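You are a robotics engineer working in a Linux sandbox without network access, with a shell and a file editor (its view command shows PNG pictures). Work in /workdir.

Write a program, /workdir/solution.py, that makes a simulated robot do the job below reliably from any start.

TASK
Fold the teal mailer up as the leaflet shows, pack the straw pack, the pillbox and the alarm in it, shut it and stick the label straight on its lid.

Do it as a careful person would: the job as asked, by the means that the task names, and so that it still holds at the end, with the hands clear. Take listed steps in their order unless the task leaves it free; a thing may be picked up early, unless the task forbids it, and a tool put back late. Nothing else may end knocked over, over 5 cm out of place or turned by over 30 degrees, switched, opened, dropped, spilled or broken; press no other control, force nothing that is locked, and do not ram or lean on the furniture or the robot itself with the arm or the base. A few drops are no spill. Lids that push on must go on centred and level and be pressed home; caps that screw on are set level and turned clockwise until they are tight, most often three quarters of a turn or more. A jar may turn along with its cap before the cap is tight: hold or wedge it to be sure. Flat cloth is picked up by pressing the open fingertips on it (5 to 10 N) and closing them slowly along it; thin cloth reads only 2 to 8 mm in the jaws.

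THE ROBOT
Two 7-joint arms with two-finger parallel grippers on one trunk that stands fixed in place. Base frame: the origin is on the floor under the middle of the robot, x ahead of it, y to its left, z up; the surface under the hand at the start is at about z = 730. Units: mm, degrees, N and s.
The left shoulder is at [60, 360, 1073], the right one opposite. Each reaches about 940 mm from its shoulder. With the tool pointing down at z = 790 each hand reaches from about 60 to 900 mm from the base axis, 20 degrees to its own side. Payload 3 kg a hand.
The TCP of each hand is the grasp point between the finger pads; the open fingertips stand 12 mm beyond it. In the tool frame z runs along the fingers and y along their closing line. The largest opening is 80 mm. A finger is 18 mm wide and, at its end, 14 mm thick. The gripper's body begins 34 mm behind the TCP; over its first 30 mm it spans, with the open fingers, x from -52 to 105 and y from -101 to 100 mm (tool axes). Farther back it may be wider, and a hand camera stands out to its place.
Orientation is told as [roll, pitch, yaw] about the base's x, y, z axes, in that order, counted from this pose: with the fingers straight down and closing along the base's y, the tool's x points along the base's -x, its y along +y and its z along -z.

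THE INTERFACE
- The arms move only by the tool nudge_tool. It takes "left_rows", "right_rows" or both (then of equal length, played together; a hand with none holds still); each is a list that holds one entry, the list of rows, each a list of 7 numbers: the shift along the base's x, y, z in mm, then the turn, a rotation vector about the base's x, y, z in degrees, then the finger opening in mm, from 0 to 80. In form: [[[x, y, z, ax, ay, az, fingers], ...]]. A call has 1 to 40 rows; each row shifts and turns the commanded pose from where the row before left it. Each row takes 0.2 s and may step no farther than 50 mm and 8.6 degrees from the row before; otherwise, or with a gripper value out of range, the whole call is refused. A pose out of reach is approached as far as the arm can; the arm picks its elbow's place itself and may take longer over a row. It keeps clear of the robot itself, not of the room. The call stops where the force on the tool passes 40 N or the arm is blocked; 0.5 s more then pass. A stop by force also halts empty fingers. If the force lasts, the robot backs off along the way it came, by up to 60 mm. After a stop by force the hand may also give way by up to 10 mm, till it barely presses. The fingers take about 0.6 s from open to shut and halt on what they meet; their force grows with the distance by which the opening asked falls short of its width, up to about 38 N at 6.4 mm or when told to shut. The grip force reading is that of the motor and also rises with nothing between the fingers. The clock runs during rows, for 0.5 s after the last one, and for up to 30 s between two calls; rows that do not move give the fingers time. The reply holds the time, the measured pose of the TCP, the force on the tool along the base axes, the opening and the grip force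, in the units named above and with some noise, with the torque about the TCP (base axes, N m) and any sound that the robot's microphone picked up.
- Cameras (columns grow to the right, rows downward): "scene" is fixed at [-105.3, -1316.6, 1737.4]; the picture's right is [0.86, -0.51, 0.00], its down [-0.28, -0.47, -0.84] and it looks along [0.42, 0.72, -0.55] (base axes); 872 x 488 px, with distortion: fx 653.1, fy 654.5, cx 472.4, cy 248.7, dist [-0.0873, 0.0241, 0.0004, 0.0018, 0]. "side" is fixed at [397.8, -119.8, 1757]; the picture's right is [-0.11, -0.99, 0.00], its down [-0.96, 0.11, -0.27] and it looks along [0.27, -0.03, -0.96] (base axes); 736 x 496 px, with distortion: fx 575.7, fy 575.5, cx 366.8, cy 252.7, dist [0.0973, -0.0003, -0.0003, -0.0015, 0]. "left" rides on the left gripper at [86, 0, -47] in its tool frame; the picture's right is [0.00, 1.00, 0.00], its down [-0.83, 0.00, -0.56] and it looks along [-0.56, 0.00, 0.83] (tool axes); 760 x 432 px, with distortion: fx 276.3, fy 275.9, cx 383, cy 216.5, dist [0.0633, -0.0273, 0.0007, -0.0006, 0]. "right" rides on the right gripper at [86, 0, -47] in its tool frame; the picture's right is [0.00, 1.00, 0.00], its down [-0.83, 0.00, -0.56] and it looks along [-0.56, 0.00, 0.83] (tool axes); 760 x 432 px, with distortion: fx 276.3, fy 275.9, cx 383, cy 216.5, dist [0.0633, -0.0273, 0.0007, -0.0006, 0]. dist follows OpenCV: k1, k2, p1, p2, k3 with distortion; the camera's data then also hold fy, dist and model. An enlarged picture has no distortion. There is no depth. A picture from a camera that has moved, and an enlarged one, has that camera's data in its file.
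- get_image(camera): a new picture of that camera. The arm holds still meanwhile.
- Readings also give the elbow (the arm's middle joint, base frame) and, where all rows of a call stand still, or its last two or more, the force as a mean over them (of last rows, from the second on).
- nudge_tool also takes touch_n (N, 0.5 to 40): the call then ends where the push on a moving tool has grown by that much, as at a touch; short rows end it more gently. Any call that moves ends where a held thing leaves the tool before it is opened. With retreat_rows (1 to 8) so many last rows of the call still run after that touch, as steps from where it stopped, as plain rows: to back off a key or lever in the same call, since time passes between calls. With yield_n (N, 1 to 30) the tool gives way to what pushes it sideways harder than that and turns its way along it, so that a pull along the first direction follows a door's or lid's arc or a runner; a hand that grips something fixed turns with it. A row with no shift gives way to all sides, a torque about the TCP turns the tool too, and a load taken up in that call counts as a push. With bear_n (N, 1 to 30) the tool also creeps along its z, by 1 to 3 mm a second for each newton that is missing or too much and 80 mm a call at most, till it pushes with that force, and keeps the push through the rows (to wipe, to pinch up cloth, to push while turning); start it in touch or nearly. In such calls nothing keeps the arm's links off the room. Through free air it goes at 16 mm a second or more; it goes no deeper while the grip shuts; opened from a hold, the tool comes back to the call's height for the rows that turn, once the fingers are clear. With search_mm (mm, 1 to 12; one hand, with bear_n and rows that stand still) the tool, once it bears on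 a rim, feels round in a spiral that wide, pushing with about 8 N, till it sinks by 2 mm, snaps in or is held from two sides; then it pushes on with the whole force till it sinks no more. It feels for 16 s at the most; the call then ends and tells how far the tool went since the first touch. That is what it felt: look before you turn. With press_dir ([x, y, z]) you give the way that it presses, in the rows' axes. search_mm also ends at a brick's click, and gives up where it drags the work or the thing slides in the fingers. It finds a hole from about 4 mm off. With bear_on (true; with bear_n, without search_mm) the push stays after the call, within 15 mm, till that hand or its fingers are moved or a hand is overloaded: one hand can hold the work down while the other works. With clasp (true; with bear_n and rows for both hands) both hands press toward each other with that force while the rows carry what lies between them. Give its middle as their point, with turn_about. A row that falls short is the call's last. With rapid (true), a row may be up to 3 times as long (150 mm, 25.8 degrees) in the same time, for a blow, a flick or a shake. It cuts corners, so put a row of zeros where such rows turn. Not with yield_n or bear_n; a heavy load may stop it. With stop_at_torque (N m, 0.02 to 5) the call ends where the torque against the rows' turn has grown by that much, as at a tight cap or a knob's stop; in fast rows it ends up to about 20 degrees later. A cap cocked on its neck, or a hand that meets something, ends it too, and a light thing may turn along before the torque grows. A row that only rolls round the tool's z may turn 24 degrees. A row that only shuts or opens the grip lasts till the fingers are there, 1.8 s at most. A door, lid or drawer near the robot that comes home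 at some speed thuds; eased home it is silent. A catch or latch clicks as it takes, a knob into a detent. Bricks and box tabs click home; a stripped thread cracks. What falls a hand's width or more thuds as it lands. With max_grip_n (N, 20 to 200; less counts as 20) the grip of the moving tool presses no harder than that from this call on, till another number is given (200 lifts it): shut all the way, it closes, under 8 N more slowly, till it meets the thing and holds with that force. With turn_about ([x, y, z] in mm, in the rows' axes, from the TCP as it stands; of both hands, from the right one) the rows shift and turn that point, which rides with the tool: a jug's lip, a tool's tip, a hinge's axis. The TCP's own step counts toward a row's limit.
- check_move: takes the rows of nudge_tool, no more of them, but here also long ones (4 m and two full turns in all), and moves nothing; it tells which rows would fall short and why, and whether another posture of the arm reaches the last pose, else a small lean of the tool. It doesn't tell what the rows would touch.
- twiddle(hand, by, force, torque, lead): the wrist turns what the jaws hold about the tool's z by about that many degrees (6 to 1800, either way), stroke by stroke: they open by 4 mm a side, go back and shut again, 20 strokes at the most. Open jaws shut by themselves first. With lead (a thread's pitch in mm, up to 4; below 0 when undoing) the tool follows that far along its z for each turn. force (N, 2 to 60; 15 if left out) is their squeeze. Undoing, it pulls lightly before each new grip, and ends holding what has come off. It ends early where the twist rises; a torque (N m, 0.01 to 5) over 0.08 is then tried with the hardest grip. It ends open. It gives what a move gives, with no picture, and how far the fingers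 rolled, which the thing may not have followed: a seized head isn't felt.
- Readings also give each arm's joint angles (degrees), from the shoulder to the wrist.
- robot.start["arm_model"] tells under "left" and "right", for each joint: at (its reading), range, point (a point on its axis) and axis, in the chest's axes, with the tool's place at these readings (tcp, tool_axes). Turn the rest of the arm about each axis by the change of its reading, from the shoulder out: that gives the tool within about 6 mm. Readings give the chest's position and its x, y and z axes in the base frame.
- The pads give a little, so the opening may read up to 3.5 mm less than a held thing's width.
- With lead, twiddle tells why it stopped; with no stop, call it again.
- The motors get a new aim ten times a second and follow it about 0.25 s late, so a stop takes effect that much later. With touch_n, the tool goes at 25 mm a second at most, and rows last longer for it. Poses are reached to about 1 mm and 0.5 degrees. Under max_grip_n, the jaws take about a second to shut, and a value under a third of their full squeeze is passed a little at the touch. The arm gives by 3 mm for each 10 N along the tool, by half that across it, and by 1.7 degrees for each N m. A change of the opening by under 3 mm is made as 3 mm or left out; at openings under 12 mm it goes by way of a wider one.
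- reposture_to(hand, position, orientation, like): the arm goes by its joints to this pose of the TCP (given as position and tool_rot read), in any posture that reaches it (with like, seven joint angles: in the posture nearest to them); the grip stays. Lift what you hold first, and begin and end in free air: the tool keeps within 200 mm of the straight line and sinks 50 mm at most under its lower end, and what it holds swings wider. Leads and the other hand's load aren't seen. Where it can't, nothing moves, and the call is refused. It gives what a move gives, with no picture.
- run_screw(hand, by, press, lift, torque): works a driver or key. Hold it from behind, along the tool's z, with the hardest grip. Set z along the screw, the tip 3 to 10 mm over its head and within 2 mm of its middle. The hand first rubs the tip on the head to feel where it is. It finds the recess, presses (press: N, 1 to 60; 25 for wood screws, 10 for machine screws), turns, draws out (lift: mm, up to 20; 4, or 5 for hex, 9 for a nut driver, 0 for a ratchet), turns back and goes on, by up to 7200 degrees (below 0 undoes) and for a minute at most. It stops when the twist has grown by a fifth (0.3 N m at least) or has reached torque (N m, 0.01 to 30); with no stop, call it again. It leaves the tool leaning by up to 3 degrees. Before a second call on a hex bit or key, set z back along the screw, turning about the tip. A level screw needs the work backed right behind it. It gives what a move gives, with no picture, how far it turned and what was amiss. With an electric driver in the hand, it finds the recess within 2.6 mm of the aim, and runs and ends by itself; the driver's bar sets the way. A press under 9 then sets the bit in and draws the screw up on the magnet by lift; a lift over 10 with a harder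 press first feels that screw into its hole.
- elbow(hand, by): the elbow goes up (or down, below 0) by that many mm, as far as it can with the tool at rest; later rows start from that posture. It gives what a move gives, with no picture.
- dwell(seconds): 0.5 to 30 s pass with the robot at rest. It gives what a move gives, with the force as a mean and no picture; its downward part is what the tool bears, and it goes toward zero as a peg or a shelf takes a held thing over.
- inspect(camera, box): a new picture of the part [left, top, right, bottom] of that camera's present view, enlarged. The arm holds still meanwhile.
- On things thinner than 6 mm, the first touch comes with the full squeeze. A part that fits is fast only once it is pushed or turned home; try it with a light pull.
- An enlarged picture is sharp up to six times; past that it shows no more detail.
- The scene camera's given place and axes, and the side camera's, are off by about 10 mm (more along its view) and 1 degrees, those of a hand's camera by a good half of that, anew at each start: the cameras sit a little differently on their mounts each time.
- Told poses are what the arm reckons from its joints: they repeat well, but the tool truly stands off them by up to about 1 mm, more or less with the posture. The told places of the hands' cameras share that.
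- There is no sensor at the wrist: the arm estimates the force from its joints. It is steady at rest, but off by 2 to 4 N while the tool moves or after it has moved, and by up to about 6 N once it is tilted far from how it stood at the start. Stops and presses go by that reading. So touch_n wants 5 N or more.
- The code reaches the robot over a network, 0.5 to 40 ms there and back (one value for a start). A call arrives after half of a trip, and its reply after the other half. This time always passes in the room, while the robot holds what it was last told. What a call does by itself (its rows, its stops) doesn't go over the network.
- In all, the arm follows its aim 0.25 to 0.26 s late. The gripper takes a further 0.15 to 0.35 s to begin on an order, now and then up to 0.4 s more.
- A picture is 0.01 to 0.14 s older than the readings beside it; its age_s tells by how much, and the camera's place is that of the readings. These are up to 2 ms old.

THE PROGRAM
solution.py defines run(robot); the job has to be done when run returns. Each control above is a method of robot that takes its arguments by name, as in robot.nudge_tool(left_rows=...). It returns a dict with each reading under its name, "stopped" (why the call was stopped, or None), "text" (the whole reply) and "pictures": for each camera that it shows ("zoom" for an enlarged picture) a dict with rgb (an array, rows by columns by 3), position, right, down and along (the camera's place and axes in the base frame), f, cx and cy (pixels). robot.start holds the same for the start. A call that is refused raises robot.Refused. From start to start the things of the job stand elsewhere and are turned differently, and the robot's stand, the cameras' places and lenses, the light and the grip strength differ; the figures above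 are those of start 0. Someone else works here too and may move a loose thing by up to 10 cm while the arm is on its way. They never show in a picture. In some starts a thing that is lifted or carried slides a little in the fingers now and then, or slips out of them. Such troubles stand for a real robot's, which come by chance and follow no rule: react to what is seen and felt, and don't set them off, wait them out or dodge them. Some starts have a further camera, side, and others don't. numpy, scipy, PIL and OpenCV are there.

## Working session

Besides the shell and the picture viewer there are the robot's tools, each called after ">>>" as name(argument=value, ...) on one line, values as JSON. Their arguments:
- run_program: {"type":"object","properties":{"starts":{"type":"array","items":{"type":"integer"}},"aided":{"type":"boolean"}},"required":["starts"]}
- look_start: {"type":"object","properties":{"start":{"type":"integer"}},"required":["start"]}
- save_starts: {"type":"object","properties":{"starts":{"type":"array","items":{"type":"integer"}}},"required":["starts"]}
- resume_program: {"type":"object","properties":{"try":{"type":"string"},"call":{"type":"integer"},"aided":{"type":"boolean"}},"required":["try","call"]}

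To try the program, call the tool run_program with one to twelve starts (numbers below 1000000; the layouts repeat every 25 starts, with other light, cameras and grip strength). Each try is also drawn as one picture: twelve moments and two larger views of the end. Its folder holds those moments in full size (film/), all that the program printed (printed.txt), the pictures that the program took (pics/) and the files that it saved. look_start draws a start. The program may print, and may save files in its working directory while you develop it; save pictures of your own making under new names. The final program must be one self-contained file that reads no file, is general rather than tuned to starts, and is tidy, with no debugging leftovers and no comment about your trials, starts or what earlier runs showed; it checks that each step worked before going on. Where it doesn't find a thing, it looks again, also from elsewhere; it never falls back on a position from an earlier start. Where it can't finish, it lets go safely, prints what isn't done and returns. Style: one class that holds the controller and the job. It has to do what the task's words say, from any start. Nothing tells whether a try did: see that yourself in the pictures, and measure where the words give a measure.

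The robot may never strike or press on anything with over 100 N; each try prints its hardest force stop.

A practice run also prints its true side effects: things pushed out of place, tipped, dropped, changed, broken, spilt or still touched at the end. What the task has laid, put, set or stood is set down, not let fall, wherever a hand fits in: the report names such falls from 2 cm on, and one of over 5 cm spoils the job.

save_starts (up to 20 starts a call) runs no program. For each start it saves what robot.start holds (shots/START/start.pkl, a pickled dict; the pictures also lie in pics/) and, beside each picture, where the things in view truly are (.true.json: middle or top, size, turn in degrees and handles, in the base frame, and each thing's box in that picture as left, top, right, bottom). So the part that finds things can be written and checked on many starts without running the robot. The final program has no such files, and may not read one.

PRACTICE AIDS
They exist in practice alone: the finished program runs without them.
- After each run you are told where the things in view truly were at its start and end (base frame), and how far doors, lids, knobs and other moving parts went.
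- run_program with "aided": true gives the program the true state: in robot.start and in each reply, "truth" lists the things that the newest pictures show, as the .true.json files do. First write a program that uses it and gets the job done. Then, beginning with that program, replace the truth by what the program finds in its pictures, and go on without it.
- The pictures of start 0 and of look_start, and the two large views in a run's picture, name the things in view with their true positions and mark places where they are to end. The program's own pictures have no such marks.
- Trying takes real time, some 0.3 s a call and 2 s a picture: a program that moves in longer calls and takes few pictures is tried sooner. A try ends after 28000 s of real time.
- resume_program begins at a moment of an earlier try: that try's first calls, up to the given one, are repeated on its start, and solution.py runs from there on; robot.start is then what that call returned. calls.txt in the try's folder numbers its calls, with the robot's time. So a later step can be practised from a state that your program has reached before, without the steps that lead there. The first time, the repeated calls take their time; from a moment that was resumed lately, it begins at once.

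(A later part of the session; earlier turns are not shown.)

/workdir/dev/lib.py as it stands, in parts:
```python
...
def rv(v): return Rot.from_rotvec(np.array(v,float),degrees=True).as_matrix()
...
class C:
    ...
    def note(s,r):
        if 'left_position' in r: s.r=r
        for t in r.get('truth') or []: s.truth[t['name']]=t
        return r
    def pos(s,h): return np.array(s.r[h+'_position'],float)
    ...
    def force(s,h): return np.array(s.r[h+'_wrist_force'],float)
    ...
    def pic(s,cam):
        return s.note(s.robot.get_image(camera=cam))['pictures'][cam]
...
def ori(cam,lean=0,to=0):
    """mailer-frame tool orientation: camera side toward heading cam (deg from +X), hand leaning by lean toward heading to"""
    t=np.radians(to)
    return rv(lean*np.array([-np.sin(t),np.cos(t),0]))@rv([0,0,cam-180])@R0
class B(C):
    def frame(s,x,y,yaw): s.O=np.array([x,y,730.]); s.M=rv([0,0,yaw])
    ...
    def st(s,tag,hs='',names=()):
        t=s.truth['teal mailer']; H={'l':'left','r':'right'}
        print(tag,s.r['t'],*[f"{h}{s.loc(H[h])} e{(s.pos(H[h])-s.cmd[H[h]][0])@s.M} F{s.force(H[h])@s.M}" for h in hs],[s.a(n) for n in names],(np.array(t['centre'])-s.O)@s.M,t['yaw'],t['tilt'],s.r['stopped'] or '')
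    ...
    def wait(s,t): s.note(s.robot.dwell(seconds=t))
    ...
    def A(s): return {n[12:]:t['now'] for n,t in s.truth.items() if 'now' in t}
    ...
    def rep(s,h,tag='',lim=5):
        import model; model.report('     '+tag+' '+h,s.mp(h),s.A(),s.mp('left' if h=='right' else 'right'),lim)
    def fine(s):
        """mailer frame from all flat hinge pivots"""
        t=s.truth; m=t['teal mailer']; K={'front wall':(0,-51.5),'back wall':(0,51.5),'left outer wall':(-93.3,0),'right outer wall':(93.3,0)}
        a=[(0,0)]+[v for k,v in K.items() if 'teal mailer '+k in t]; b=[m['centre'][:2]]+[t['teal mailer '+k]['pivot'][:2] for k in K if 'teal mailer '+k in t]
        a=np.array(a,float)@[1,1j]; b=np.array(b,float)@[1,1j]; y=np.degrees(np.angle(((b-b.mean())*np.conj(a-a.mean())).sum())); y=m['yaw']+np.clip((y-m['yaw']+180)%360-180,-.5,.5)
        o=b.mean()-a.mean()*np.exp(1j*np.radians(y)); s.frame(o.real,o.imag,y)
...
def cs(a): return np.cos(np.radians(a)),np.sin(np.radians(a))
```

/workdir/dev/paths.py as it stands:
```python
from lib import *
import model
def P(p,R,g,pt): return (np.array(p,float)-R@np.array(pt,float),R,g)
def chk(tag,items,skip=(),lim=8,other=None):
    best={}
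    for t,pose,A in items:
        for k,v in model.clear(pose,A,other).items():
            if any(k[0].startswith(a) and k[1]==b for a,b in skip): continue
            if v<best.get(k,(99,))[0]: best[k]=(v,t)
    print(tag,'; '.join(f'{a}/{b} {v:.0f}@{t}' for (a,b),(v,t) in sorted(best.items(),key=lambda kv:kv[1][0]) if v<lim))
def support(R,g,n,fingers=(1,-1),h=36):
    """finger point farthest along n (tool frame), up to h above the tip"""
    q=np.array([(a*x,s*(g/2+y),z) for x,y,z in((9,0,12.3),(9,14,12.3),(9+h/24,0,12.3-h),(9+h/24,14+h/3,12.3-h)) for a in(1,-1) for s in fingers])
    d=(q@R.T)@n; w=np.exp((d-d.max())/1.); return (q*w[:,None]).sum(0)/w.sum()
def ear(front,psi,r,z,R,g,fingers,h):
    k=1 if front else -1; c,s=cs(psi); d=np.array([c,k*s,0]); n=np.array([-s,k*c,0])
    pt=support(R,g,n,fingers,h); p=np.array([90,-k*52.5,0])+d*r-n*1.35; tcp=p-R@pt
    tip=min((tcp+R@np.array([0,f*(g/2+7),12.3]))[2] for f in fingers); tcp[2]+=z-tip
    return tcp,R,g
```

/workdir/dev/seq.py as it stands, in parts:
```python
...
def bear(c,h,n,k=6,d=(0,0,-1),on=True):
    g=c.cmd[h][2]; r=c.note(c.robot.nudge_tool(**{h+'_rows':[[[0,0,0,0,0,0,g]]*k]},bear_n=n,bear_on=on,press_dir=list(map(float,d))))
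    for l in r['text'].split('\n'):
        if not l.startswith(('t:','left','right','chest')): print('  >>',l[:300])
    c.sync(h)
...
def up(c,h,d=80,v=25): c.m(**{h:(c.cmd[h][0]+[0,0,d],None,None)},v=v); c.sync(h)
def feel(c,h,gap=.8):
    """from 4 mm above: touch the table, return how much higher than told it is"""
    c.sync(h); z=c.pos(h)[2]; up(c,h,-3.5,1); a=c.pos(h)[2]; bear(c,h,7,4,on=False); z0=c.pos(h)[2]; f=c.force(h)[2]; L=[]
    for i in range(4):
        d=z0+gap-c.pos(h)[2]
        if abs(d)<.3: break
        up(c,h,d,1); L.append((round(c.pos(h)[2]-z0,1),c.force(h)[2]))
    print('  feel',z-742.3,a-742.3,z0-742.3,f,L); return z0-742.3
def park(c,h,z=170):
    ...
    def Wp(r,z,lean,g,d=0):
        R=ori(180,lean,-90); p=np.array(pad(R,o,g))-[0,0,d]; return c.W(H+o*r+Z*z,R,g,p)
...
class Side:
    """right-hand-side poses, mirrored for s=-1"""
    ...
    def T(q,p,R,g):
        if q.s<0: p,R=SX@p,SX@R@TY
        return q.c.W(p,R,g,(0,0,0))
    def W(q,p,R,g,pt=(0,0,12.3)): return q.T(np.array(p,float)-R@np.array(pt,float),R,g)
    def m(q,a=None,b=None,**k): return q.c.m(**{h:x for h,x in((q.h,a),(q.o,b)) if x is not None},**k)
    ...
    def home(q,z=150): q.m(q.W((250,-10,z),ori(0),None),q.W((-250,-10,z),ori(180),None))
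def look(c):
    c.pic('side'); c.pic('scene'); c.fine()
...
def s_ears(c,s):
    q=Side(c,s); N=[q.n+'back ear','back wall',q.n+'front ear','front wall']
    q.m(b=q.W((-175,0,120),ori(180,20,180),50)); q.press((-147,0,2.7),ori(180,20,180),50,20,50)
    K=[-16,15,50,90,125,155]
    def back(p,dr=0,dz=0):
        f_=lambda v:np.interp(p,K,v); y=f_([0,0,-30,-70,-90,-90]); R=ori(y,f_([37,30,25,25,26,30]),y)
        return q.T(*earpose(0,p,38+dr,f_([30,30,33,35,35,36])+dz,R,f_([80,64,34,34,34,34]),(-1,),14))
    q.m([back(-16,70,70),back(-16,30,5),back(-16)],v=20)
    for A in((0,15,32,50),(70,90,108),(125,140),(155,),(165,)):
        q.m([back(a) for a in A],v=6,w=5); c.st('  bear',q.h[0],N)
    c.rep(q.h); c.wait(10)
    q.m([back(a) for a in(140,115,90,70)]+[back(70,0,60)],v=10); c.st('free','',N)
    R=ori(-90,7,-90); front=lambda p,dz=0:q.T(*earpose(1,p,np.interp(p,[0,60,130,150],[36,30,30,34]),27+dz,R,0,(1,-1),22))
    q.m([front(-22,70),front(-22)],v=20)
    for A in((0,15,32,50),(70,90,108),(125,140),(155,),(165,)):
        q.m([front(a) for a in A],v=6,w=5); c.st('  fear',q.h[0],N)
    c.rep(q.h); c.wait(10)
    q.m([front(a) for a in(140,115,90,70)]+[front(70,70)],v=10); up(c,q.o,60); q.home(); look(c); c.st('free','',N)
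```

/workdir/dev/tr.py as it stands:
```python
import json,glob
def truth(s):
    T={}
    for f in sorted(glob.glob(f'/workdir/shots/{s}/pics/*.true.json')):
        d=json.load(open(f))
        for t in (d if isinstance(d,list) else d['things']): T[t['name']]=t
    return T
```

```bash
cd /workdir
grep get_image runs/034_start6/calls.txt | tail -6; grep feel runs/034_start6/printed.txt
python3 - <<'E'
s=open('dev/seq.py').read()
i=s.index("    R=ori(-90,7,-90); front="); j=s.index("    q.m([front(-22,70)")
s=s[:i]+'''    def front(p,dz=0):
        f_=lambda v:np.interp(p,[0,45,90,130,155],v); lx,ly=f_([8,20,21,15,12]),f_([14,12,6,6,6])
        return q.T(*earpose(1,p,f_([41,41,37,33,35]),f_([26,28,29,28,27])+dz,ori(-90,np.hypot(lx,ly),np.degrees(np.arctan2(-ly,lx))),0,(1,-1),18))
'''+s[j:]
s=s.replace("L.append((round(c.pos(h)[2]-z0,1),c.force(h)[2]))","L+=[c.pos(h)[2]-z0,c.force(h)[2]]").replace("print('  feel',z-742.3,a-742.3,z0-742.3,f,L)","print('  feel',np.array([z-742.3,a-742.3,z0-742.3,f]),np.array(L))")
s+='''
def s_square(c):
    R=ori(-90,20,90); P=lambda y,z:c.W((0,y,z),R,30)
    c.m(left=c.W((-250,-10,260),ori(180),30)); c.m(left=[P(150,260),P(150,150),P(20,140)],v=15); c.st('sq','l',['back wall','lid']); c.m(left=[P(80,150),P(80,260)],v=15); c.m(left=c.W((-250,-10,260),ori(180),30)); Side(c,1).home(); look(c); print(c.A())
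def s_roll(c,s):
    q=Side(c,s); N=[q.n+n for n in('outer wall','wall top','inner wall','front ear','back ear')]+['front wall','back wall']
    R=ori(180,30,180); Hd=lambda z,g:q.W((-42,-52.5,z),R,g)
    q.m(q.W((260,0,120),ori(0),0),[Hd(130,40)][0]); q.m(b=Hd(42,40),v=15); q.m(b=Hd(42,0)); c.wait(.6); c.st('pinch',q.o[0])
    L=131; Wp=lambda r,z,lean=22,d=0:q.W((93.3+r,0,z),ori(0,lean,0),0,(-9,0,12.3-d))
    q.m([Wp(L+16,40),Wp(L+16,9.5)],v=10); q.m(Wp(L-6,9.5),v=4); c.st('wedge',q.h[0],N)
    Wa=lambda a:Wp((L+1)*cs(a)[0],(L+1)*cs(a)[1],24,20)
    for A in((14,20,30),(42,55)):
        q.m([Wa(a) for a in A],v=6); c.st('  hook',q.h[0],N)
    def O(lx,ly,cam=-90): return ori(cam,np.hypot(lx,ly),np.degrees(np.arctan2(-ly,lx)))
    heel=lambda X,z,lx,ly,g,cam=-90:q.W((X,0,z),O(lx,ly,cam),g,(0,-g/2-14,12.3))
    toe=lambda X,z,lx,g:q.W((X,0,z),O(lx,20),g,(0,-g/2,12.3))
    assert O(0,0)[0,1]>0
    q.m([q.W((162,0,88),O(24,10,-45),0),heel(143,97,22,18,0)],v=6,w=6); c.st('  yaw',q.h[0],N)
    q.m([heel(118,107,20,20,10),heel(93,110,18,20,30)],v=6); c.st('  up',q.h[0],N)
    for P in([heel(72,107,16,20,30),heel(56,95,15,20,40)],[heel(45,80,15,20,50),heel(38,68,15,20,48)],[toe(50,52,12,48)],[toe(57,38,6,40)],[toe(70,31,2,26)],[toe(80,30,0,16)],[toe(90,30,0,0)]):
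        q.m(P,v=4); c.st('  roll',q.h[0],N); print('      g',c.r[q.h+'_gripper_width'])
    c.rep(q.h); c.rep(q.o); c.wait(1); c.pic('side'); c.pic(q.h); print(c.A())
    q.m(toe(70,30,0,40),Hd(42,40)); c.wait(.6); q.m(toe(70,110,0,40),Hd(130,40),v=15); q.home(); look(c); print(c.A())
'''
open('dev/seq.py','w').write(s)
E
cat > solution.py <<'E'
import sys,time; sys.path.insert(0,'/workdir/dev')
from seq import *
def run(robot):
    c=B(robot); c.frame(480,-1,-90)
    try:
        look(c); s_ears(c,1); s_ears(c,-1); s_square(c)
    except Abort: c.pic('scene')
E
python3 - <<'E'
import sys; sys.path.insert(0,'/workdir/dev')
from paths import *
print(ori(-90)[:,1])
A0={'front wall':87,'back wall':80,'lid':11,'tuck flap':10,'right back ear':88,'right wall top':8,'right inner wall':8}
def front(p,dz=0):
    f_=lambda v:np.interp(p,[0,45,90,130,155],v); lx,ly=f_([8,20,21,15,12]),f_([14,12,6,6,6])
    return ear(1,p,f_([41,41,37,33,35]),f_([26,28,29,28,27])+dz,ori(-90,np.hypot(lx,ly),np.degrees(np.arctan2(-ly,lx))),0,(1,-1),18)
chk('front',[(p,front(p),{**A0,'right front ear':p}) for p in range(-20,156,7)],[('f','right front ear')],lim=10)
E
```

```text
79 166.4 s get_image
100 201.5 s get_image
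101 201.5 s get_image
122 236.9 s get_image
123 236.9 s get_image
140 278.8 s get_image
  feel 2.900000000000091 -0.09999999999990905 -0.2999999999999545 7.1 [(np.float64(0.1), np.float64(7.3)), (np.float64(0.1), np.float64(5.0)), (np.float64(0.1), np.float64(2.3)), (np.float64(0.1), np.float64(2.1))]
  feel 3.7000000000000455 0.40000000000009095 0.0 6.2 [(np.float64(0.0), np.float64(3.3)), (np.float64(0.0), np.float64(3.2)), (np.float64(0.0), np.float64(0.3)), (np.float64(1.5), np.float64(0.5))]
[-1. -0.  0.]
front f+/right back ear 6@99; f-/right back ear 6@106; body/right front ear 9@155; f+/front wall 10@-13
```

```bash
cd /workdir; sed -i 's/(0,-g\/2-14,12.3))/(0,g\/2+14,12.3))/; s/O(lx,20),g,(0,-g\/2,12.3))/O(lx,20),g,(0,g\/2,12.3))/; /assert O(0,0)/d' dev/seq.py
```

```text
(no output)
```

>>> resume_program(try="034_start6", call=121, aided=true)

```text
start 6: the program ran to its end; ended at 312 s after 34 calls; force stops 1, the hardest at 42 N; side effects: kit box right side is still touched; picture: runs/035_start6/film.png
truly, at the start (base frame, mm): teal mailer middle [420.0, -37.0, 731.0], turned -94.0 degrees; straw pack middle [598.0, 343.0, 738.0], turned -98.0 degrees; teal mailer inside top [424.0, -38.0, 733.0], turned -94.0 degrees; pillbox middle [693.0, 340.0, 738.0], turned 52.0 degrees; alarm middle [385.0, 362.0, 737.0], turned -114.0 degrees; label middle [622.0, -354.0, 805.0], turned -68.0 degrees; teal mailer left inner wall middle [432.0, 156.0, 731.0], turned to -0.0 degrees (shut 90.0, open 0.0); teal mailer back wall middle [503.0, -43.0, 731.0], turned to -0.0 degrees (shut 90.0, open 0.0); teal mailer right back ear middle [494.0, -155.0, 731.0], turned to 0.0 degrees (shut 90.0, open 0.0); teal mailer left wall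 top middle [430.0, 122.0, 731.0], turned to -0.0 degrees (shut 90.0, open 0.0); teal mailer right outer wall middle [412.0, -162.0, 731.0], turned to -0.0 degrees (shut 90.0, open 0.0); teal mailer lid middle [584.0, -48.0, 731.0], turned to -0.0 degrees (shut 90.0, open 0.0); teal mailer right lid wing middle [577.0, -153.0, 731.0], turned to 0.0 degrees (shut 90.0, open 0.0); teal mailer left outer wall middle [428.0, 87.0, 731.0], turned to -0.0 degrees (shut 90.0, open 0.0); teal mailer right wall top middle [410.0, -197.0, 731.0], turned to -0.0 degrees (shut 90.0, open 0.0); teal mailer front wall middle [337.0, -32.0, 731.0], turned to 0.0 degrees (shut 90.0, open 0.0)
truly, at the end (base frame, mm): teal mailer middle [462.0, -12.0, 731.0], turned -82.0 degrees; straw pack middle [598.0, 343.0, 738.0], turned -98.0 degrees; teal mailer inside top [466.0, -12.0, 733.0], turned -82.0 degrees; pillbox middle [693.0, 340.0, 738.0], turned 52.0 degrees; alarm middle [385.0, 362.0, 737.0], turned -114.0 degrees; label middle [622.0, -354.0, 805.0], turned -68.0 degrees; teal mailer right outer wall middle [479.0, -136.0, 731.0], turned to 0.0 degrees (shut 90.0, open 0.0); teal mailer right wall top middle [483.0, -171.0, 732.0], turned to 7.8 degrees (shut 90.0, open 0.0); teal mailer left back ear middle [507.0, 107.0, 760.0], turned to 2.5 degrees (shut 90.0, open 0.0); teal mailer right inner wall middle [488.0, -203.0, 741.0], turned to 8.3 degrees (shut 90.0, open 0.0); teal mailer right back ear middle [514.0, -96.0, 767.0], turned to 89.2 degrees (shut 90.0, open 0.0); teal mailer right front ear middle [437.0, -106.0, 766.0], turned to 91.3 degrees (shut 90.0, open 0.0); teal mailer left outer wall middle [445.0, 112.0, 731.0], turned to 0.1 degrees (shut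 90.0, open 0.0); teal mailer left lid wing middle [531.0, 103.0, 839.0], turned to -1.3 degrees (shut 90.0, open 0.0); teal mailer left wall top middle [441.0, 146.0, 732.0], turned to 0.7 degrees (shut 90.0, open 0.0); teal mailer left inner wall middle [436.0, 179.0, 740.0], turned to 14.8 degrees (shut 90.0, open 0.0)
truly, parts that move: teal mailer left inner wall turns from 90 (shut) to 0 (open) degrees: -0 at the start, -0 to 39.9 on the way, 14.8 at the end; teal mailer back wall turns from 90 (shut) to 0 (open) degrees: -0 at the start, -0 to 89 on the way, 71.4 at the end; teal mailer right back ear turns from 90 (shut) to 0 (open) degrees: 0 at the start, -10.4 to 150.4 on the way, 89.2 at the end; teal mailer left wall top turns from 90 (shut) to 0 (open) degrees: -0 at the start, -1 to 14.4 on the way, 0.7 at the end; teal mailer right outer wall turns from 90 (shut) to 0 (open) degrees: -0 at the start, -2.1 to 5.2 on the way, 0 at the end; teal mailer lid turns from 90 (shut) to 0 (open) degrees: -0 at the start, -0 to 10.1 on the way, 9.3 at the end; teal mailer right lid wing turns from 90 (shut) to 0 (open) degrees: 0 at the start, -1 to 0 on the way, -1 at the end; teal mailer left outer wall turns from 90 (shut) to 0 (open) degrees: -0 at the start, -0.1 to 1.2 on the way, 0.1 at the end
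  bear 248.7 r[113.7   6.4  32.9] e[ 0.3  0.4 -0.1] F[ 4.1 -1.   0.8] [44.5, 83.0, -5.8, 82.7] [0. 0. 3.] -90.0 1 
  bear 251.6 r[63.6  5.7 34.3] e[-0.6  0.2 -0.7] F[ 1.8 -0.4  0.8] [110.5, 89.0, -5.8, 82.7] [0. 0. 2.] -90.0 0 
  bear 254.1 r[44.6 18.7 35.3] e[-0.2 -0.4 -0.2] F[ 1.2 -3.1  0.2] [134.9, 80.1, -5.8, 82.7] [0. 0. 2.] -90.0 0 
  bear 255.0 r[39.3 27.1 35. ] e[ 0.1 -0.3 -1.1] F[-0.  -1.  -1.8] [143.4, 73.2, -5.8, 82.7] [0. 0. 1.] -90.0 0 
  bear 255.9 r[36.2 33.2 35.6] e[-0.1 -0.4 -0.5] F[ 1.5 -2.1 -2.2] [150.4, 70.8, -5.8, 82.7] [0. 0. 1.] -90.0 0 
      right f-/right back ear 0.7
free 270.2 [89.3, 70.8, -5.8, 82.7] [0. 1. 2.] -90.0 0 
  fear 276.0 r[129.7 -30.8  31.1] e[-0.3 -0.4  0.6] F[-0.  -1.1  0. ] [89.3, 70.8, 43.7, 82.6] [0. 2. 4.] -90.0 1 
  fear 278.3 r[93.7 -7.7 31.1] e[-0.2 -0.1  0.3] F[ 1.4 -1.  -0.7] [89.3, 70.8, 108.6, 82.6] [0. 2. 2.] -90.0 0 
  fear 279.6 r[ 80.  -17.7  29.5] e[-0.2  0.3  0.3] F[ 0.4  0.5 -1.1] [89.3, 70.8, 134.3, 84.4] [0. 2. 2.] -90.0 0 
  fear 280.5 r[ 75.  -24.8  28.7] e[ 0.2 -0.   0.3] F[1.3 0.9 1.8] [89.3, 70.8, 145.8, 79.5] [0. 2. 1.] -90.0 0 
  fear 281.4 r[ 72.2 -30.8  28.5] e[-0.1 -0.3  0.1] F[0.1 1.1 1.1] [89.3, 70.8, 154.3, 75.9] [0. 2. 2.] -90.0 0 
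      right f+/right front ear 1.5
free 299.6 [89.3, 70.8, 91.4, 75.7] [ 0.2 -0.2  2. ] -90.0 0 
  bear 311.1 l[-125.8   12.4   43.3] e[-12.2   6.1  10.4] F[-28.2   0.8  25.8] [14.1, 71.4, -5.5, 75.7] [  9.1 -18.2   1. ] -83.0 0 
STOP stopped in row 2 (left hand): the force on the tool passed its limit at 42 N (the readings are from after the stop); the commanded pose is now the measured one
```

```bash
cd /workdir; grep get_image runs/035_start6/calls.txt | tail -4
python3 - <<'E'
s=open('dev/seq.py').read()
s=s.replace("    q.m([back(-16,70,70),back(-16,30,5),back(-16)],v=20)\n","""    def square():
        P=lambda x,y,z=118:q.W((x,y,z),ori(0,37,0),80,(0,-40,12.3))
        q.m([P(190,102),P(120,102)],v=20); q.m([P(120,22),P(120,62),P(175,62)],v=8); c.st('square','',N)
    if s<0: square()
    q.m([back(-26,60,50),back(-26,30,5),back(-26)],v=20)
""").replace("q.m([front(-22,70),front(-22)],v=20)","q.m([front(-36,70),front(-36)],v=20)")
s=s.replace("[front(70,70)],v=10); up(c,q.o,60)","[front(70,70)],v=10)\n    if s<0: q.m(q.W((220,0,130),ori(0),80)); square()\n    up(c,q.o,60)")
s=s.replace("for A in((0,15,32,50),(70,90,108),(125,140),(155,),(165,)):","for A in((0,15,32,50),(70,90,108,125,140,155,165)):")
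i=s.index('def s_square'); j=s.index('def s_roll'); s=s[:i]+s[j:]
open('dev/seq.py','w').write(s)
E
sed -i 's/look(c); s_ears(c,1); s_ears(c,-1); s_square(c)/look(c); s_ears(c,-1); s_roll(c,1)/' solution.py
```

```text
123 236.9 s get_image
146 299.6 s get_image
147 299.6 s get_image
155 311.9 s get_image
```

>>> resume_program(try="035_start6", call=145, aided=true)

```text
start 6: the program ran to its end; ended at 416 s after 51 calls; force stops 0; side effects: none; picture: runs/036_start6/film.png
truly, at the start (base frame, mm): teal mailer middle [420.0, -37.0, 731.0], turned -94.0 degrees; straw pack middle [598.0, 343.0, 738.0], turned -98.0 degrees; teal mailer inside top [424.0, -38.0, 733.0], turned -94.0 degrees; pillbox middle [693.0, 340.0, 738.0], turned 52.0 degrees; alarm middle [385.0, 362.0, 737.0], turned -114.0 degrees; label middle [622.0, -354.0, 805.0], turned -68.0 degrees; teal mailer left inner wall middle [432.0, 156.0, 731.0], turned to -0.0 degrees (shut 90.0, open 0.0); teal mailer back wall middle [503.0, -43.0, 731.0], turned to -0.0 degrees (shut 90.0, open 0.0); teal mailer right back ear middle [494.0, -155.0, 731.0], turned to 0.0 degrees (shut 90.0, open 0.0); teal mailer left wall top middle [430.0, 122.0, 731.0], turned to -0.0 degrees (shut 90.0, open 0.0); teal mailer right outer wall middle [412.0, -162.0, 731.0], turned to -0.0 degrees (shut 90.0, open 0.0); teal mailer lid middle [584.0, -48.0, 731.0], turned to -0.0 degrees (shut 90.0, open 0.0); teal mailer right lid wing middle [577.0, -153.0, 731.0], turned to 0.0 degrees (shut 90.0, open 0.0); teal mailer left outer wall middle [428.0, 87.0, 731.0], turned to -0.0 degrees (shut 90.0, open 0.0); teal mailer right wall top middle [410.0, -197.0, 731.0], turned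 to -0.0 degrees (shut 90.0, open 0.0); teal mailer front wall middle [337.0, -32.0, 731.0], turned to 0.0 degrees (shut 90.0, open 0.0)
truly, at the end (base frame, mm): teal mailer middle [538.0, -9.0, 731.0], turned -97.0 degrees; straw pack middle [598.0, 343.0, 738.0], turned -98.0 degrees; teal mailer inside top [542.0, -9.0, 733.0], turned -97.0 degrees; pillbox middle [693.0, 340.0, 738.0], turned 52.0 degrees; alarm middle [385.0, 362.0, 737.0], turned -114.0 degrees; label middle [622.0, -354.0, 805.0], turned -68.0 degrees; teal mailer right inner wall middle [515.0, -201.0, 739.0], turned to 5.4 degrees (shut 90.0, open 0.0); teal mailer right lid wing middle [562.0, -117.0, 839.0], turned to 0.9 degrees (shut 90.0, open 0.0); teal mailer right wall top middle [519.0, -168.0, 732.0], turned to 5.2 degrees (shut 90.0, open 0.0); teal mailer left inner wall middle [560.0, 182.0, 740.0], turned to 15.9 degrees (shut 90.0, open 0.0); teal mailer left lid wing middle [579.0, 91.0, 835.0], turned to 20.4 degrees (shut 90.0, open 0.0); teal mailer right front ear middle [486.0, -93.0, 768.0], turned to 91.4 degrees (shut 90.0, open 0.0); teal mailer right outer wall middle [523.0, -133.0, 732.0], turned to 0.5 degrees (shut 90.0, open 0.0); teal mailer left front ear middle [508.0, 89.0, 768.0], turned to 81.6 degrees (shut 90.0, open 0.0); teal mailer left wall top middle [556.0, 150.0, 732.0], turned to 0.6 degrees (shut 90.0, open 0.0); teal mailer right back ear middle [560.0, -102.0, 764.0], turned to 88.9 degrees (shut 90.0, open 0.0)
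truly, parts that move: teal mailer left inner wall turns from 90 (shut) to 0 (open) degrees: -0 at the start, -0 to 16.4 on the way, 15.9 at the end; teal mailer back wall turns from 90 (shut) to 0 (open) degrees: -0 at the start, -0 to 90.5 on the way, 87.1 at the end; teal mailer right back ear turns from 90 (shut) to 0 (open) degrees: 0 at the start, -10.3 to 150.4 on the way, 88.9 at the end; teal mailer left wall top turns from 90 (shut) to 0 (open) degrees: -0 at the start, -1 to 0.9 on the way, 0.6 at the end; teal mailer right outer wall turns from 90 (shut) to 0 (open) degrees: -0 at the start, -2.1 to 1.2 on the way, 0.5 at the end; teal mailer lid turns from 90 (shut) to 0 (open) degrees: -0 at the start, -0 to 68 on the way, 33.1 at the end; teal mailer right lid wing turns from 90 (shut) to 0 (open) degrees: 0 at the start, -1 to 0.9 on the way, 0.9 at the end; teal mailer left outer wall turns from 90 (shut) to 0 (open) degrees: -0 at the start, -0.2 to 1.2 on the way, 0.1 at the end
 5.2, 91.1, 89.1, 65.8, 69.2] [51.3 47.9  1. ] -104.0 0 
  hook 391.2 r[169.3   0.6  86.6] e[0.1 0.6 0.5] F[-0.3  0.  -0.2] [0.0, 5.0, 5.2, 91.1, 89.0, 66.0, 69.2] [38.3 48.9  1. ] -107.0 0 
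  yaw 394.9 r[156.    1.2  92.7] e[-0.   0.4  0.8] F[ 0.4 -0.3  0.8] [0.0, 5.0, 5.2, 91.1, 89.0, 66.0, 69.2] [38.3 48.9  1. ] -107.0 0 
  up 396.8 r[121.1   2.4 102. ] e[0.6 0.9 0.7] F[ 0.6  0.6 -0.6] [0.0, 5.0, 5.2, 91.1, 89.0, 66.0, 69.2] [38.3 48.9  1. ] -107.0 0 
  roll 399.5 r[89.7  2.  87.2] e[0.9 0.4 0.8] F[2.8 0.2 0.1] [-0.0, 5.0, 5.2, 91.1, 89.0, 66.0, 88.1] [20.3 53.   1. ] -109.0 0 
      g 39.9
  roll 401.8 r[75.7  1.9 59.2] e[1.  0.2 0.9] F[ 2.7 -0.5  3.8] [0.1, 5.0, 5.3, 91.1, 89.0, 66.1, 88.1] [11.4 78.   2. ] -108.0 0 
      g 46.9
  roll 403.1 r[74.4  1.1 49.1] e[1.  0.1 2. ] F[ 3.1 -0.7  2.6] [0.7, 5.1, 5.3, 91.1, 89.0, 57.7, 88.1] [13.4 91.   2. ] -113.0 1 
      g 46.9
  roll 404.1 r[78.5  1.4 37. ] e[1.6 1.1 1.1] F[ 0.3 -0.4  0.2] [0.6, 5.1, 5.3, 91.1, 89.0, 57.0, 90.5] [13.4 92.   8. ] -113.0 8 
      g 39.9
  roll 405.1 r[83.2 -0.3 31. ] e[ 0.3 -0.4  0.5] F[ 0.5 -1.8  1.2] [0.8, 5.1, 5.3, 79.9, 89.0, 58.4, 90.1] [15.4 87.  10. ] -113.0 10 
      g 25.7
  roll 406.0 r[88.8  0.6 30.6] e[0.8 0.6 0.6] F[-1.  -1.9 -0.5] [0.4, 5.1, 5.3, 79.5, 89.0, 63.7, 89.0] [19.4 77.   1. ] -111.0 0 
      g 15.8
  roll 407.2 r[91.3  0.8 30.4] e[1.3 0.8 0.4] F[-0.1 -0.1  0.2] [0.7, 5.2, 5.4, 89.6, 88.9, 66.4, 89.0] [ 0.3 45.   1. ] -90.0 0 
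      g 2.6
      right wrist/tuck flap -19.5; nbox/right lid wing -11.2; nbox/lid -5.0; f+/right back ear -0.3; f-/right back ear 0.5; body/tuck flap 2.4; f+/right front ear 3.1; f-/right front ear 3.2; body/lid 3.4
      left body/left lid wing -26.1; body/lid -23.6; body/tuck flap -7.3; wrist/tuck flap -2.3; f-/front wall 0.4
{'right inner wall': 5.4, 'left inner wall': 16.3, 'right lid wing': 0.9, 'left lid wing': 19.7, 'right wall top': 5.2, 'left wall top': 0.9, 'left front ear': 81.6, 'right outer wall': 0.7, 'left outer wall': 0.1, 'right front ear': 89.6, 'right back ear': 88.9, 'front wall': 66.4, 'back wall': 89.0, 'left back ear': 65.7, 'lid': 35.1, 'tuck flap': 5.3}
{'right inner wall': 5.4, 'left inner wall': 15.9, 'right lid wing': 0.9, 'left lid wing': 20.4, 'right wall top': 5.2, 'left wall top': 0.6, 'left front ear': 81.6, 'right outer wall': 0.5, 'left outer wall': 0.1, 'right front ear': 91.4, 'right back ear': 88.9, 'front wall': 68.9, 'back wall': 87.1, 'left back ear': 65.7, 'lid': 33.1, 'tuck flap': 7.8}
```

```bash
cd /workdir; head -c 3300 runs/036_start6/printed.txt
```

```text
square 312.8 [-10.3, 71.4, -5.5, 75.7] [-0.7 -0.3  1. ] -89.0 0 
  bear 318.8 l[-115.3    7.1   33.7] e[-1.8  1.2  0.8] F[-3.4 -1.1  0.6] [43.8, 71.4, -5.5, 75.7] [ 0.3 -0.3  2. ] -89.0 1 
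  bear 323.3 l[-37.7  34.8  36.7] e[-1.3  1.2  0.7] F[-1.6 -1.9  1.1] [149.6, 69.2, -5.5, 75.7] [0.3 0.7 1. ] -90.0 0 
      left cam/front wall -1.5; f+/left back ear 0.9
free 337.6 [88.9, 69.2, -5.5, 75.7] [0.3 0.7 1. ] -90.0 0 
  fear 344.6 l[-130.2  -29.2   31.1] e[-0.2  1.2  0.7] F[-1.6 -4.4  2.1] [88.9, 69.2, 45.3, 75.7] [0.3 1.7 4. ] -90.0 1 
  fear 348.5 l[-72.8 -29.3  28.9] e[-0.5  1.2  0.5] F[-1.9 -1.1  2.3] [88.9, 69.2, 151.7, 78.3] [0.3 1.7 1. ] -90.0 0 
      left f-/left front ear 0.5
square 372.7 [88.9, 69.2, 90.0, 77.6] [0.3 0.7 2. ] -90.0 0 
free 375.7 [88.9, 69.2, 90.0, 77.6] [ 0.2 -0.   2. ] -90.0 0 
pinch 381.4 l[-42.9 -51.3  43.5] e[-0.9  1.1  1.5] F[-0.9 -0.9  3.3] [] [48.3 47.9  3. ] -104.0 2 
wedge 386.2 r[226.7   0.7   6.4] e[0.1 0.8 0.3] F[ 1.9 -0.4  1.4] [-0.0, -0.1, 0.7, 91.1, 89.1, 65.8, 69.2] [49.3 47.9  2. ] -104.0 0 
  hook 388.7 r[207.9   0.4  43.5] e[ 0.1  0.4 -0.5] F[-1.   1.1 -0.8] [0.0, 4.9, 5.2, 91.1, 89.1, 65.8, 69.2] [51.3 47.9  1. ] -104.0 0 
  hook 391.2 r[169.3   0.6  86.6] e[0.1 0.6 0.5] F[-0.3  0.  -0.2] [0.0, 5.0, 5.2, 91.1, 89.0, 66.0, 69.2] [38.3 48.9  1. ] -107.0 0 
  yaw 394.9 r[156.    1.2  92.7] e[-0.   0.4  0.8] F[ 0.4 -0.3  0.8] [0.0, 5.0, 5.2, 91.1, 89.0, 66.0, 69.2] [38.3 48.9  1. ] -107.0 0 
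  up 396.8 r[121.1   2.4 102. ] e[0.6 0.9 0.7] F[ 0.6  0.6 -0.6] [0.0, 5.0, 5.2, 91.1, 89.0, 66.0, 69.2] [38.3 48.9  1. ] -107.0 0 
  roll 399.5 r[89.7  2.  87.2] e[0.9 0.4 0.8] F[2.8 0.2 0.1] [-0.0, 5.0, 5.2, 91.1, 89.0, 66.0, 88.1] [20.3 53.   1. ] -109.0 0 
      g 39.9
  roll 401.8 r[75.7  1.9 59.2] e[1.  0.2 0.9] F[ 2.7 -0.5  3.8] [0.1, 5.0, 5.3, 91.1, 89.0, 66.1, 88.1] [11.4 78.   2. ] -108.0 0 
      g 46.9
  roll 403.1 r[74.4  1.1 49.1] e[1.  0.1 2. ] F[ 3.1 -0.7  2.6] [0.7, 5.1, 5.3, 91.1, 89.0, 57.7, 88.1] [13.4 91.   2. ] -113.0 1 
      g 46.9
  roll 404.1 r[78.5  1.4 37. ] e[1.6 1.1 1.1] F[ 0.3 -0.4  0.2] [0.6, 5.1, 5.3, 91.1, 89.0, 57.0, 90.5] [13.4 92.   8. ] -113.0 8 
      g 39.9
  roll 405.1 r[83.2 -0.3 31. ] e[ 0.3 -0.4  0.5] F[ 0.5 -1.8  1.2] [0.8, 5.1, 5.3, 79.9, 89.0, 58.4, 90.1] [15.4 87.  10. ] -113.0 10 
      g 25.7
  roll 406.0 r[88.8  0.6 30.6] e[0.8 0.6 0.6] F[-1.  -1.9 -0.5] [0.4, 5.1, 5.3, 79.5, 89.0, 63.7, 89.0] [19.4 77.   1. ] -111.0 0 
      g 15.8
  roll 407.2 r[91.3  0.8 30.4] e[1.3 0.8 0.4] F[-0.1 -0.1  0.2] [0.7, 5.2, 5.4, 89.6, 88.9, 66.4, 89.0] [ 0.3 45.   1. ] -90.0 0 
      g 2.6
      right wrist/tuck flap -19.5; nbox/right lid wing -11.2; nbox/lid -5.0; f+/right back ear -0.3; f-/right back ear 0.5; body/tuck flap 2.4; f+/right front ear 3.1; f-/right front ear 3.2; body/lid 3.4
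      left body/left lid wing -26.1; body/lid -23.6; body/tuck flap -7.3; wrist/tuck flap -2.3; f-/front wall 0.4
{'right inner wall': 5.4, 'left inner wall': 16.3, 'right lid wing': 0.9, 'left lid wing': 19.7, 'right wall top': 5.2, 'left wall top': 0.9, 'left front ear': 81.6, 'right outer wall': 0.7, 'left outer wall': 0.1, 'right front ear': 89.6, 'right back ear': 88.9, 'front wall': 66.4, 'back wall': 89.0, 'left back ear': 65.7, 'lid': 35.1, 'tuck flap': 5.3}
{'right inner wall': 5.4, '
```

View /workdir/runs/036_start6/film.png

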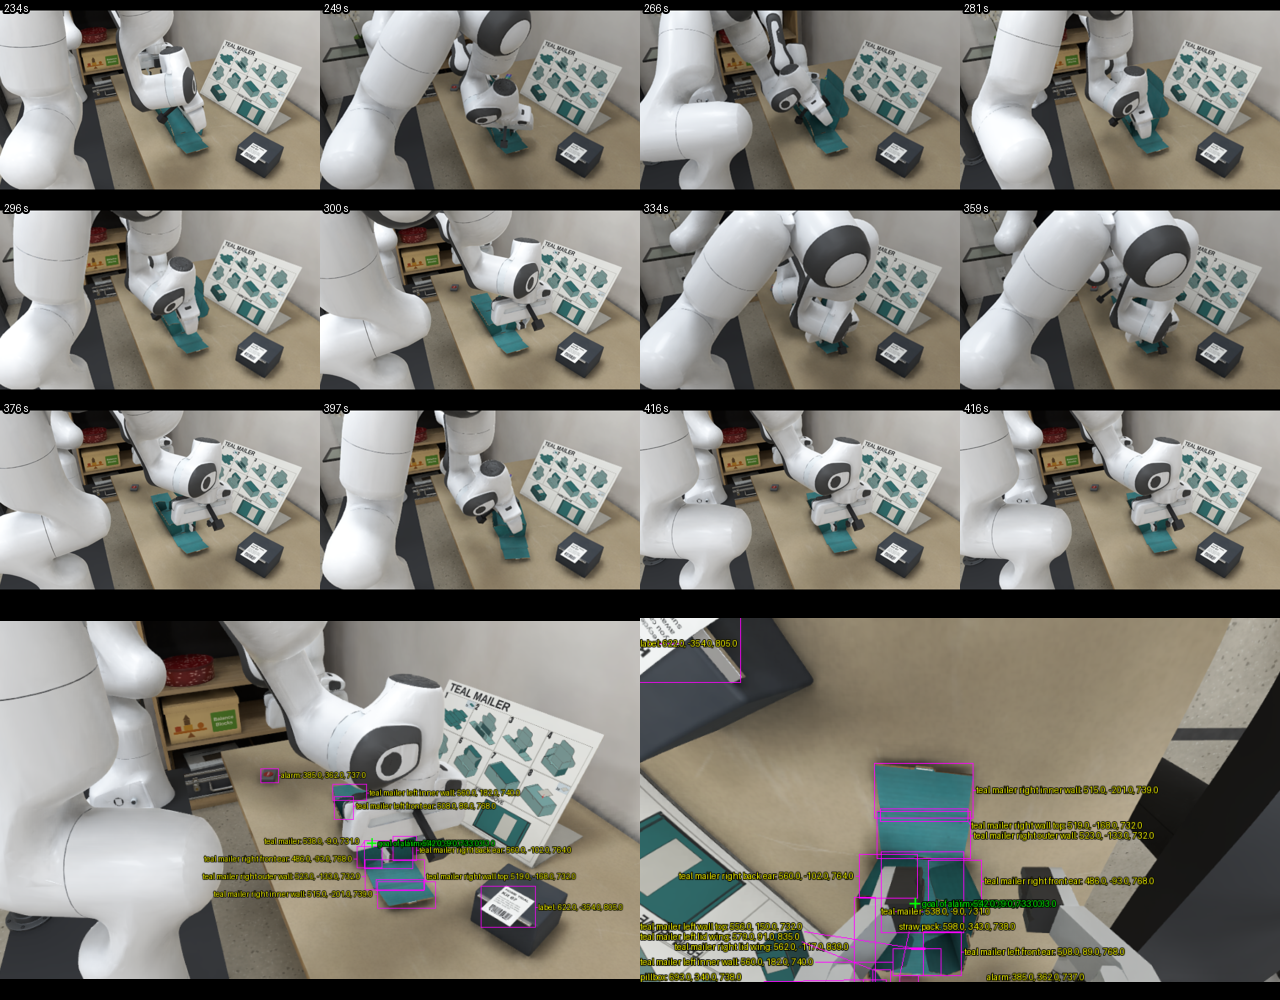

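```bash
cd /workdir; grep get_image runs/036_start6/calls.txt | tail -8; python3 - <<'E'
import sys; sys.path.insert(0,'/workdir/dev')
from tr import truth
T=truth(6); print(T['teal mailer lid']); print(T['teal mailer']); print(T['label']); print(T['alarm']); print([k for k in T if 'goal' in k], T.get('goal of label'))
s=open('dev/seq.py').read()
s=s.replace("    if s<0: q.m(q.W((220,0,130),ori(0),80)); square()\n","""    if s<0:
        P=lambda y,z:q.W((45,y,z),ori(-90,14,-90),0,(-9,0,12.3))
        q.m([P(-85,100),P(-85,46)],v=15); q.m([P(-50,46),P(-66,46),P(-75,100)],v=5)
        q.m([q.W((170,-60,120),ori(-50),80),q.W((220,0,130),ori(0),80)]); square()
""")
i=s.index("    R=ori(180,30,180); Hd="); j=s.index("    L=131; Wp=lambda r,z,lean=22")
s=s[:i]+"""    R=ori(180,27,180); q.m(q.W((260,0,120),ori(0),0),q.W((-200,-110,110),R,80))
    pt=(9,47,12.3); assert R[1,1]>0 and (R@pt)[2]<(R@(-9,47,12.3))[2]
    Hd=lambda z,x=-50:q.W((x,-56.5,z),R,80,pt)
    q.m(b=[Hd(90),Hd(67)],v=25); q.m(b=Hd(62),v=1.2); bear(c,q.o,14); c.st('hold',q.o[0],N)
"""+s[j:]
s=s.replace("q.m(toe(70,30,0,40),Hd(42,40)); c.wait(.6); q.m(toe(70,110,0,40),Hd(130,40),v=15); q.home()","q.m(toe(70,30,0,40)); c.wait(.6); q.m(toe(70,100,0,40),v=15); q.m(q.W((220,-40,130),ori(-60),None),[Hd(100)]); q.m(b=Hd(110,-200)); q.home()")
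s=s.replace("q.m(P,v=4); c.st('  roll',q.h[0],N); print('      g',c.r[q.h+'_gripper_width'])","q.m(P,v=4); c.st('  roll%.0f'%c.r[q.h+'_gripper_width'],q.h[0],N)")
open('dev/seq.py','w').write(s)
s=open('dev/lib.py').read()
s=s.replace("        for t in r.get('truth') or []: s.truth[t['name']]=t\n","""        T={t['name']:t for t in r.get('truth') or []}; s.truth.update(T); m=T.get('teal mailer') or s.truth.get('teal mailer')
        for n,kids,k in(('back wall',('lid',),1),):
            n='teal mailer '+n; kid=T.get('teal mailer lid')
            if n not in T and kid and m:
                q=(np.array(kid['pivot'],float)-m['centre'])@rv([0,0,m['yaw']]); s.truth[n]={'now':float(round(np.degrees(np.arctan2(q[2],q[1]-51.5))))}
""").replace("if 'teal mailer '+k in t","if 'pivot' in t.get('teal mailer '+k,{})").replace("for k in K if 'pivot'","for k in K if 'pivot'")
open('dev/lib.py','w').write(s)
E
grep -n "def fine" -A4 dev/lib.py
```

```text
146 299.6 s get_image
147 299.6 s get_image
169 375.7 s get_image
170 375.8 s get_image
189 408.8 s get_image
190 408.8 s get_image
195 415.8 s get_image
196 415.8 s get_image
{'name': 'teal mailer lid', 'centre': [584.0, -48.0, 731.0], 'moves': 'turns', 'axis': [-0.06, -1.0, 0.0], 'pivot': [534.0, -45.0, 731.0], 'now': -0.0, 'shut_open': [90.0, 0.0], 'box': [309, 246, 387, 318]}
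{'name': 'teal mailer', 'centre': [420.0, -37.0, 731.0], 'size': [186.0, 103.0, 3.0], 'yaw': -94.0, 'tilt': 0, 'foot_top_z': [730.0, 733.0], 'box': [345, 195, 430, 267]}
{'name': 'label', 'centre': [622.0, -354.0, 805.0], 'size': [55.0, 80.0, 0.0], 'yaw': -68.0, 'tilt': 0, 'foot_top_z': [805.0, 806.0], 'box': [212, 200, 245, 236]}
{'name': 'alarm', 'centre': [385.0, 362.0, 737.0], 'size': [62.0, 40.0, 15.0], 'yaw': -114.0, 'tilt': 0, 'foot_top_z': [730.0, 745.0], 'box': [526, 288, 556, 318]}
[] None
107:    def fine(s):
108-        """mailer frame from all flat hinge pivots"""
109-        t=s.truth; m=t['teal mailer']; K={'front wall':(0,-51.5),'back wall':(0,51.5),'left outer wall':(-93.3,0),'right outer wall':(93.3,0)}
110-        a=[(0,0)]+[v for k,v in K.items() if 'pivot' in t.get('teal mailer '+k,{})]; b=[m['centre'][:2]]+[t['teal mailer '+k]['pivot'][:2] for k in K if 'pivot' in t.get('teal mailer '+k,{})]
111-        a=np.array(a,float)@[1,1j]; b=np.array(b,float)@[1,1j]; y=np.degrees(np.angle(((b-b.mean())*np.conj(a-a.mean())).sum())); y=m['yaw']+np.clip((y-m['yaw']+180)%360-180,-.5,.5)
```

>>> resume_program(try="035_start6", call=145, aided=true)

```text
start 6: the program ran to its end; ended at 426 s after 55 calls; force stops 0; side effects: none; picture: runs/037_start6/film.png
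truly, at the start (base frame, mm): teal mailer middle [420.0, -37.0, 731.0], turned -94.0 degrees; straw pack middle [598.0, 343.0, 738.0], turned -98.0 degrees; teal mailer inside top [424.0, -38.0, 733.0], turned -94.0 degrees; pillbox middle [693.0, 340.0, 738.0], turned 52.0 degrees; alarm middle [385.0, 362.0, 737.0], turned -114.0 degrees; label middle [622.0, -354.0, 805.0], turned -68.0 degrees; teal mailer left inner wall middle [432.0, 156.0, 731.0], turned to -0.0 degrees (shut 90.0, open 0.0); teal mailer back wall middle [503.0, -43.0, 731.0], turned to -0.0 degrees (shut 90.0, open 0.0); teal mailer right back ear middle [494.0, -155.0, 731.0], turned to 0.0 degrees (shut 90.0, open 0.0); teal mailer left wall top middle [430.0, 122.0, 731.0], turned to -0.0 degrees (shut 90.0, open 0.0); teal mailer right outer wall middle [412.0, -162.0, 731.0], turned to -0.0 degrees (shut 90.0, open 0.0); teal mailer lid middle [584.0, -48.0, 731.0], turned to -0.0 degrees (shut 90.0, open 0.0); teal mailer right lid wing middle [577.0, -153.0, 731.0], turned to 0.0 degrees (shut 90.0, open 0.0); teal mailer left outer wall middle [428.0, 87.0, 731.0], turned to -0.0 degrees (shut 90.0, open 0.0); teal mailer right wall top middle [410.0, -197.0, 731.0], turned to -0.0 degrees (shut 90.0, open 0.0); teal mailer front wall middle [337.0, -32.0, 731.0], turned to 0.0 degrees (shut 90.0, open 0.0)
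truly, at the end (base frame, mm): teal mailer middle [487.0, 0.0, 731.0], turned -89.0 degrees; straw pack middle [598.0, 343.0, 738.0], turned -98.0 degrees; teal mailer inside top [491.0, 0.0, 733.0], turned -89.0 degrees; pillbox middle [693.0, 340.0, 738.0], turned 52.0 degrees; alarm middle [385.0, 362.0, 737.0], turned -114.0 degrees; label middle [622.0, -354.0, 805.0], turned -68.0 degrees; teal mailer left inner wall middle [483.0, 192.0, 741.0], turned to 16.3 degrees (shut 90.0, open 0.0); teal mailer right wall top middle [490.0, -132.0, 784.0], turned to 51.1 degrees (shut 90.0, open 0.0); teal mailer left lid wing middle [526.0, 103.0, 843.0], turned to 23.7 degrees (shut 90.0, open 0.0); teal mailer right lid wing middle [540.0, -104.0, 844.0], turned to -0.9 degrees (shut 90.0, open 0.0); teal mailer right inner wall middle [489.0, -102.0, 795.0], turned to 62.7 degrees (shut 90.0, open 0.0); teal mailer left wall top middle [484.0, 159.0, 732.0], turned to 0.8 degrees (shut 90.0, open 0.0); teal mailer right outer wall middle [489.0, -114.0, 756.0], turned to 51.2 degrees (shut 90.0, open 0.0); teal mailer left outer wall middle [485.0, 125.0, 732.0], turned to 0.3 degrees (shut 90.0, open 0.0); teal mailer left front ear middle [451.0, 89.0, 765.0], turned to 90.3 degrees (shut 90.0, open 0.0); teal mailer right front ear middle [455.0, -92.0, 765.0], turned to 86.2 degrees (shut 90.0, open 0.0)
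truly, parts that move: teal mailer left inner wall turns from 90 (shut) to 0 (open) degrees: -0 at the start, -0 to 16.4 on the way, 16.3 at the end; teal mailer back wall turns from 90 (shut) to 0 (open) degrees: -0 at the start, -0 to 86.9 on the way, 86.6 at the end; teal mailer right back ear turns from 90 (shut) to 0 (open) degrees: 0 at the start, 0 to 90.1 on the way, 89.3 at the end; teal mailer left wall top turns from 90 (shut) to 0 (open) degrees: -0 at the start, -0 to 1 on the way, 0.8 at the end; teal mailer right outer wall turns from 90 (shut) to 0 (open) degrees: -0 at the start, -0.1 to 90.4 on the way, 51.2 at the end; teal mailer lid turns from 90 (shut) to 0 (open) degrees: -0 at the start, -0 to 9.5 on the way, 9.5 at the end; teal mailer right lid wing turns from 90 (shut) to 0 (open) degrees: 0 at the start, -1 to 0 on the way, -0.9 at the end; teal mailer left outer wall turns from 90 (shut) to 0 (open) degrees: -0 at the start, -0 to 0.3 on the way, 0.3 at the end
, 89.2, 85.5, 89.0] [-0.7 -0.1  2. ] -90.0 0 
  hook 395.7 r[207.9   0.2  44.4] e[0.2 0.1 0.3] F[0.7 0.2 0.4] [12.4, 16.9, 16.6, 91.3, 89.2, 85.5, 89.0] [-0.7 -0.1  2. ] -90.0 0 
  hook 398.2 r[169.1   0.7  87.4] e[-0.   0.7  1.2] F[-1.1 -0.1 -0.1] [37.7, 18.7, 18.0, 91.3, 89.2, 85.4, 89.0] [-0.7 -0.1  2. ] -90.0 0 
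  yaw 401.9 r[156.3   0.2  93. ] e[ 0.3 -0.7  1.1] F[ 1.8 -0.4  1. ] [50.3, 15.4, 14.8, 91.3, 89.2, 84.3, 89.0] [-1.7  2.9  2. ] -88.0 0 
  up 403.9 r[120.8   1.8 102.7] e[0.2 0.2 1.4] F[ 1.5 -0.7 -0.8] [78.9, 15.3, 14.6, 91.3, 89.2, 84.1, 87.0] [-1.7  2.9  2. ] -88.0 0 
  roll40 406.6 r[89.4  1.5 87.9] e[ 0.5 -0.1  1.5] F[1.3 0.7 1.9] [90.4, 31.6, 23.3, 91.3, 90.0, 83.8, 86.9] [-1.7  2.9  1. ] -88.0 0 
  roll47 408.9 r[75.3  1.8 60.2] e[0.5 0.1 1.8] F[1.  0.3 0.9] [90.4, 75.7, 21.1, 91.3, 90.1, 83.8, 86.9] [-1.7  2.9  1. ] -88.0 0 
  roll47 410.0 r[74.   0.7 49.4] e[ 0.6 -0.3  2.3] F[0.2 0.4 1.9] [90.0, 91.1, 21.2, 90.5, 89.5, 83.9, 86.9] [-1.7  2.9  1. ] -88.0 0 
  roll40 411.5 r[76.  -0.1 38. ] e[-0.9 -0.4  2.1] F[-1.8 -0.5  2.4] [89.1, 93.2, 40.7, 89.3, 89.4, 84.2, 86.9] [-1.7  2.9  2. ] -88.0 0 
  roll24 412.4 r[83.   0.1 32.5] e[0.  0.  1.9] F[-1.6 -3.   1.3] [89.0, 93.9, 64.8, 89.3, 89.3, 84.3, 86.8] [-1.7  2.9  2. ] -88.0 0 
  roll18 413.3 r[86.  -0.1 32.9] e[-1.7 -0.2  2.8] F[-2.2 -0.3  0.2] [89.0, 87.5, 77.6, 89.3, 89.3, 83.4, 86.7] [-0.7  2.9  2. ] -88.0 0 
  roll9 414.6 r[90.2  0.1 34.3] e[0.3 0.  4.2] F[ 0.9 -0.1  7.9] [90.0, 68.0, 112.0, 89.5, 89.5, 82.2, 86.6] [-0.7  3.9  1. ] -89.0 0 
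      right f+/right inner wall -0.1; f-/right outer wall -0.0; f-/right back ear 2.9; f-/right front ear 3.0; f+/right front ear 3.2; f+/right back ear 3.4; f+/right wall top 3.6; f-/right wall top 3.7; body/right wall top 3.8
      left f+/front wall -1.6
{'right inner wall': 111.9, 'left inner wall': 16.3, 'right lid wing': -0.9, 'left lid wing': 23.8, 'right wall top': 68.1, 'left wall top': 0.9, 'left front ear': 90.3, 'right outer wall': 90.0, 'left outer wall': 0.1, 'right front ear': 89.5, 'right back ear': 89.5, 'front wall': 82.2, 'back wall': 86.6, 'left back ear': 88.6, 'lid': 9.5}
{'right inner wall': 62.7, 'left inner wall': 16.3, 'right lid wing': -0.9, 'left lid wing': 23.7, 'right wall top': 51.1, 'left wall top': 0.8, 'left front ear': 90.3, 'right outer wall': 51.2, 'left outer wall': 0.3, 'right front ear': 86.2, 'right back ear': 89.3, 'front wall': 80.9, 'back wall': 87.0, 'left back ear': 88.5, 'lid': 9.5, 'tuck flap': 10.0}
```

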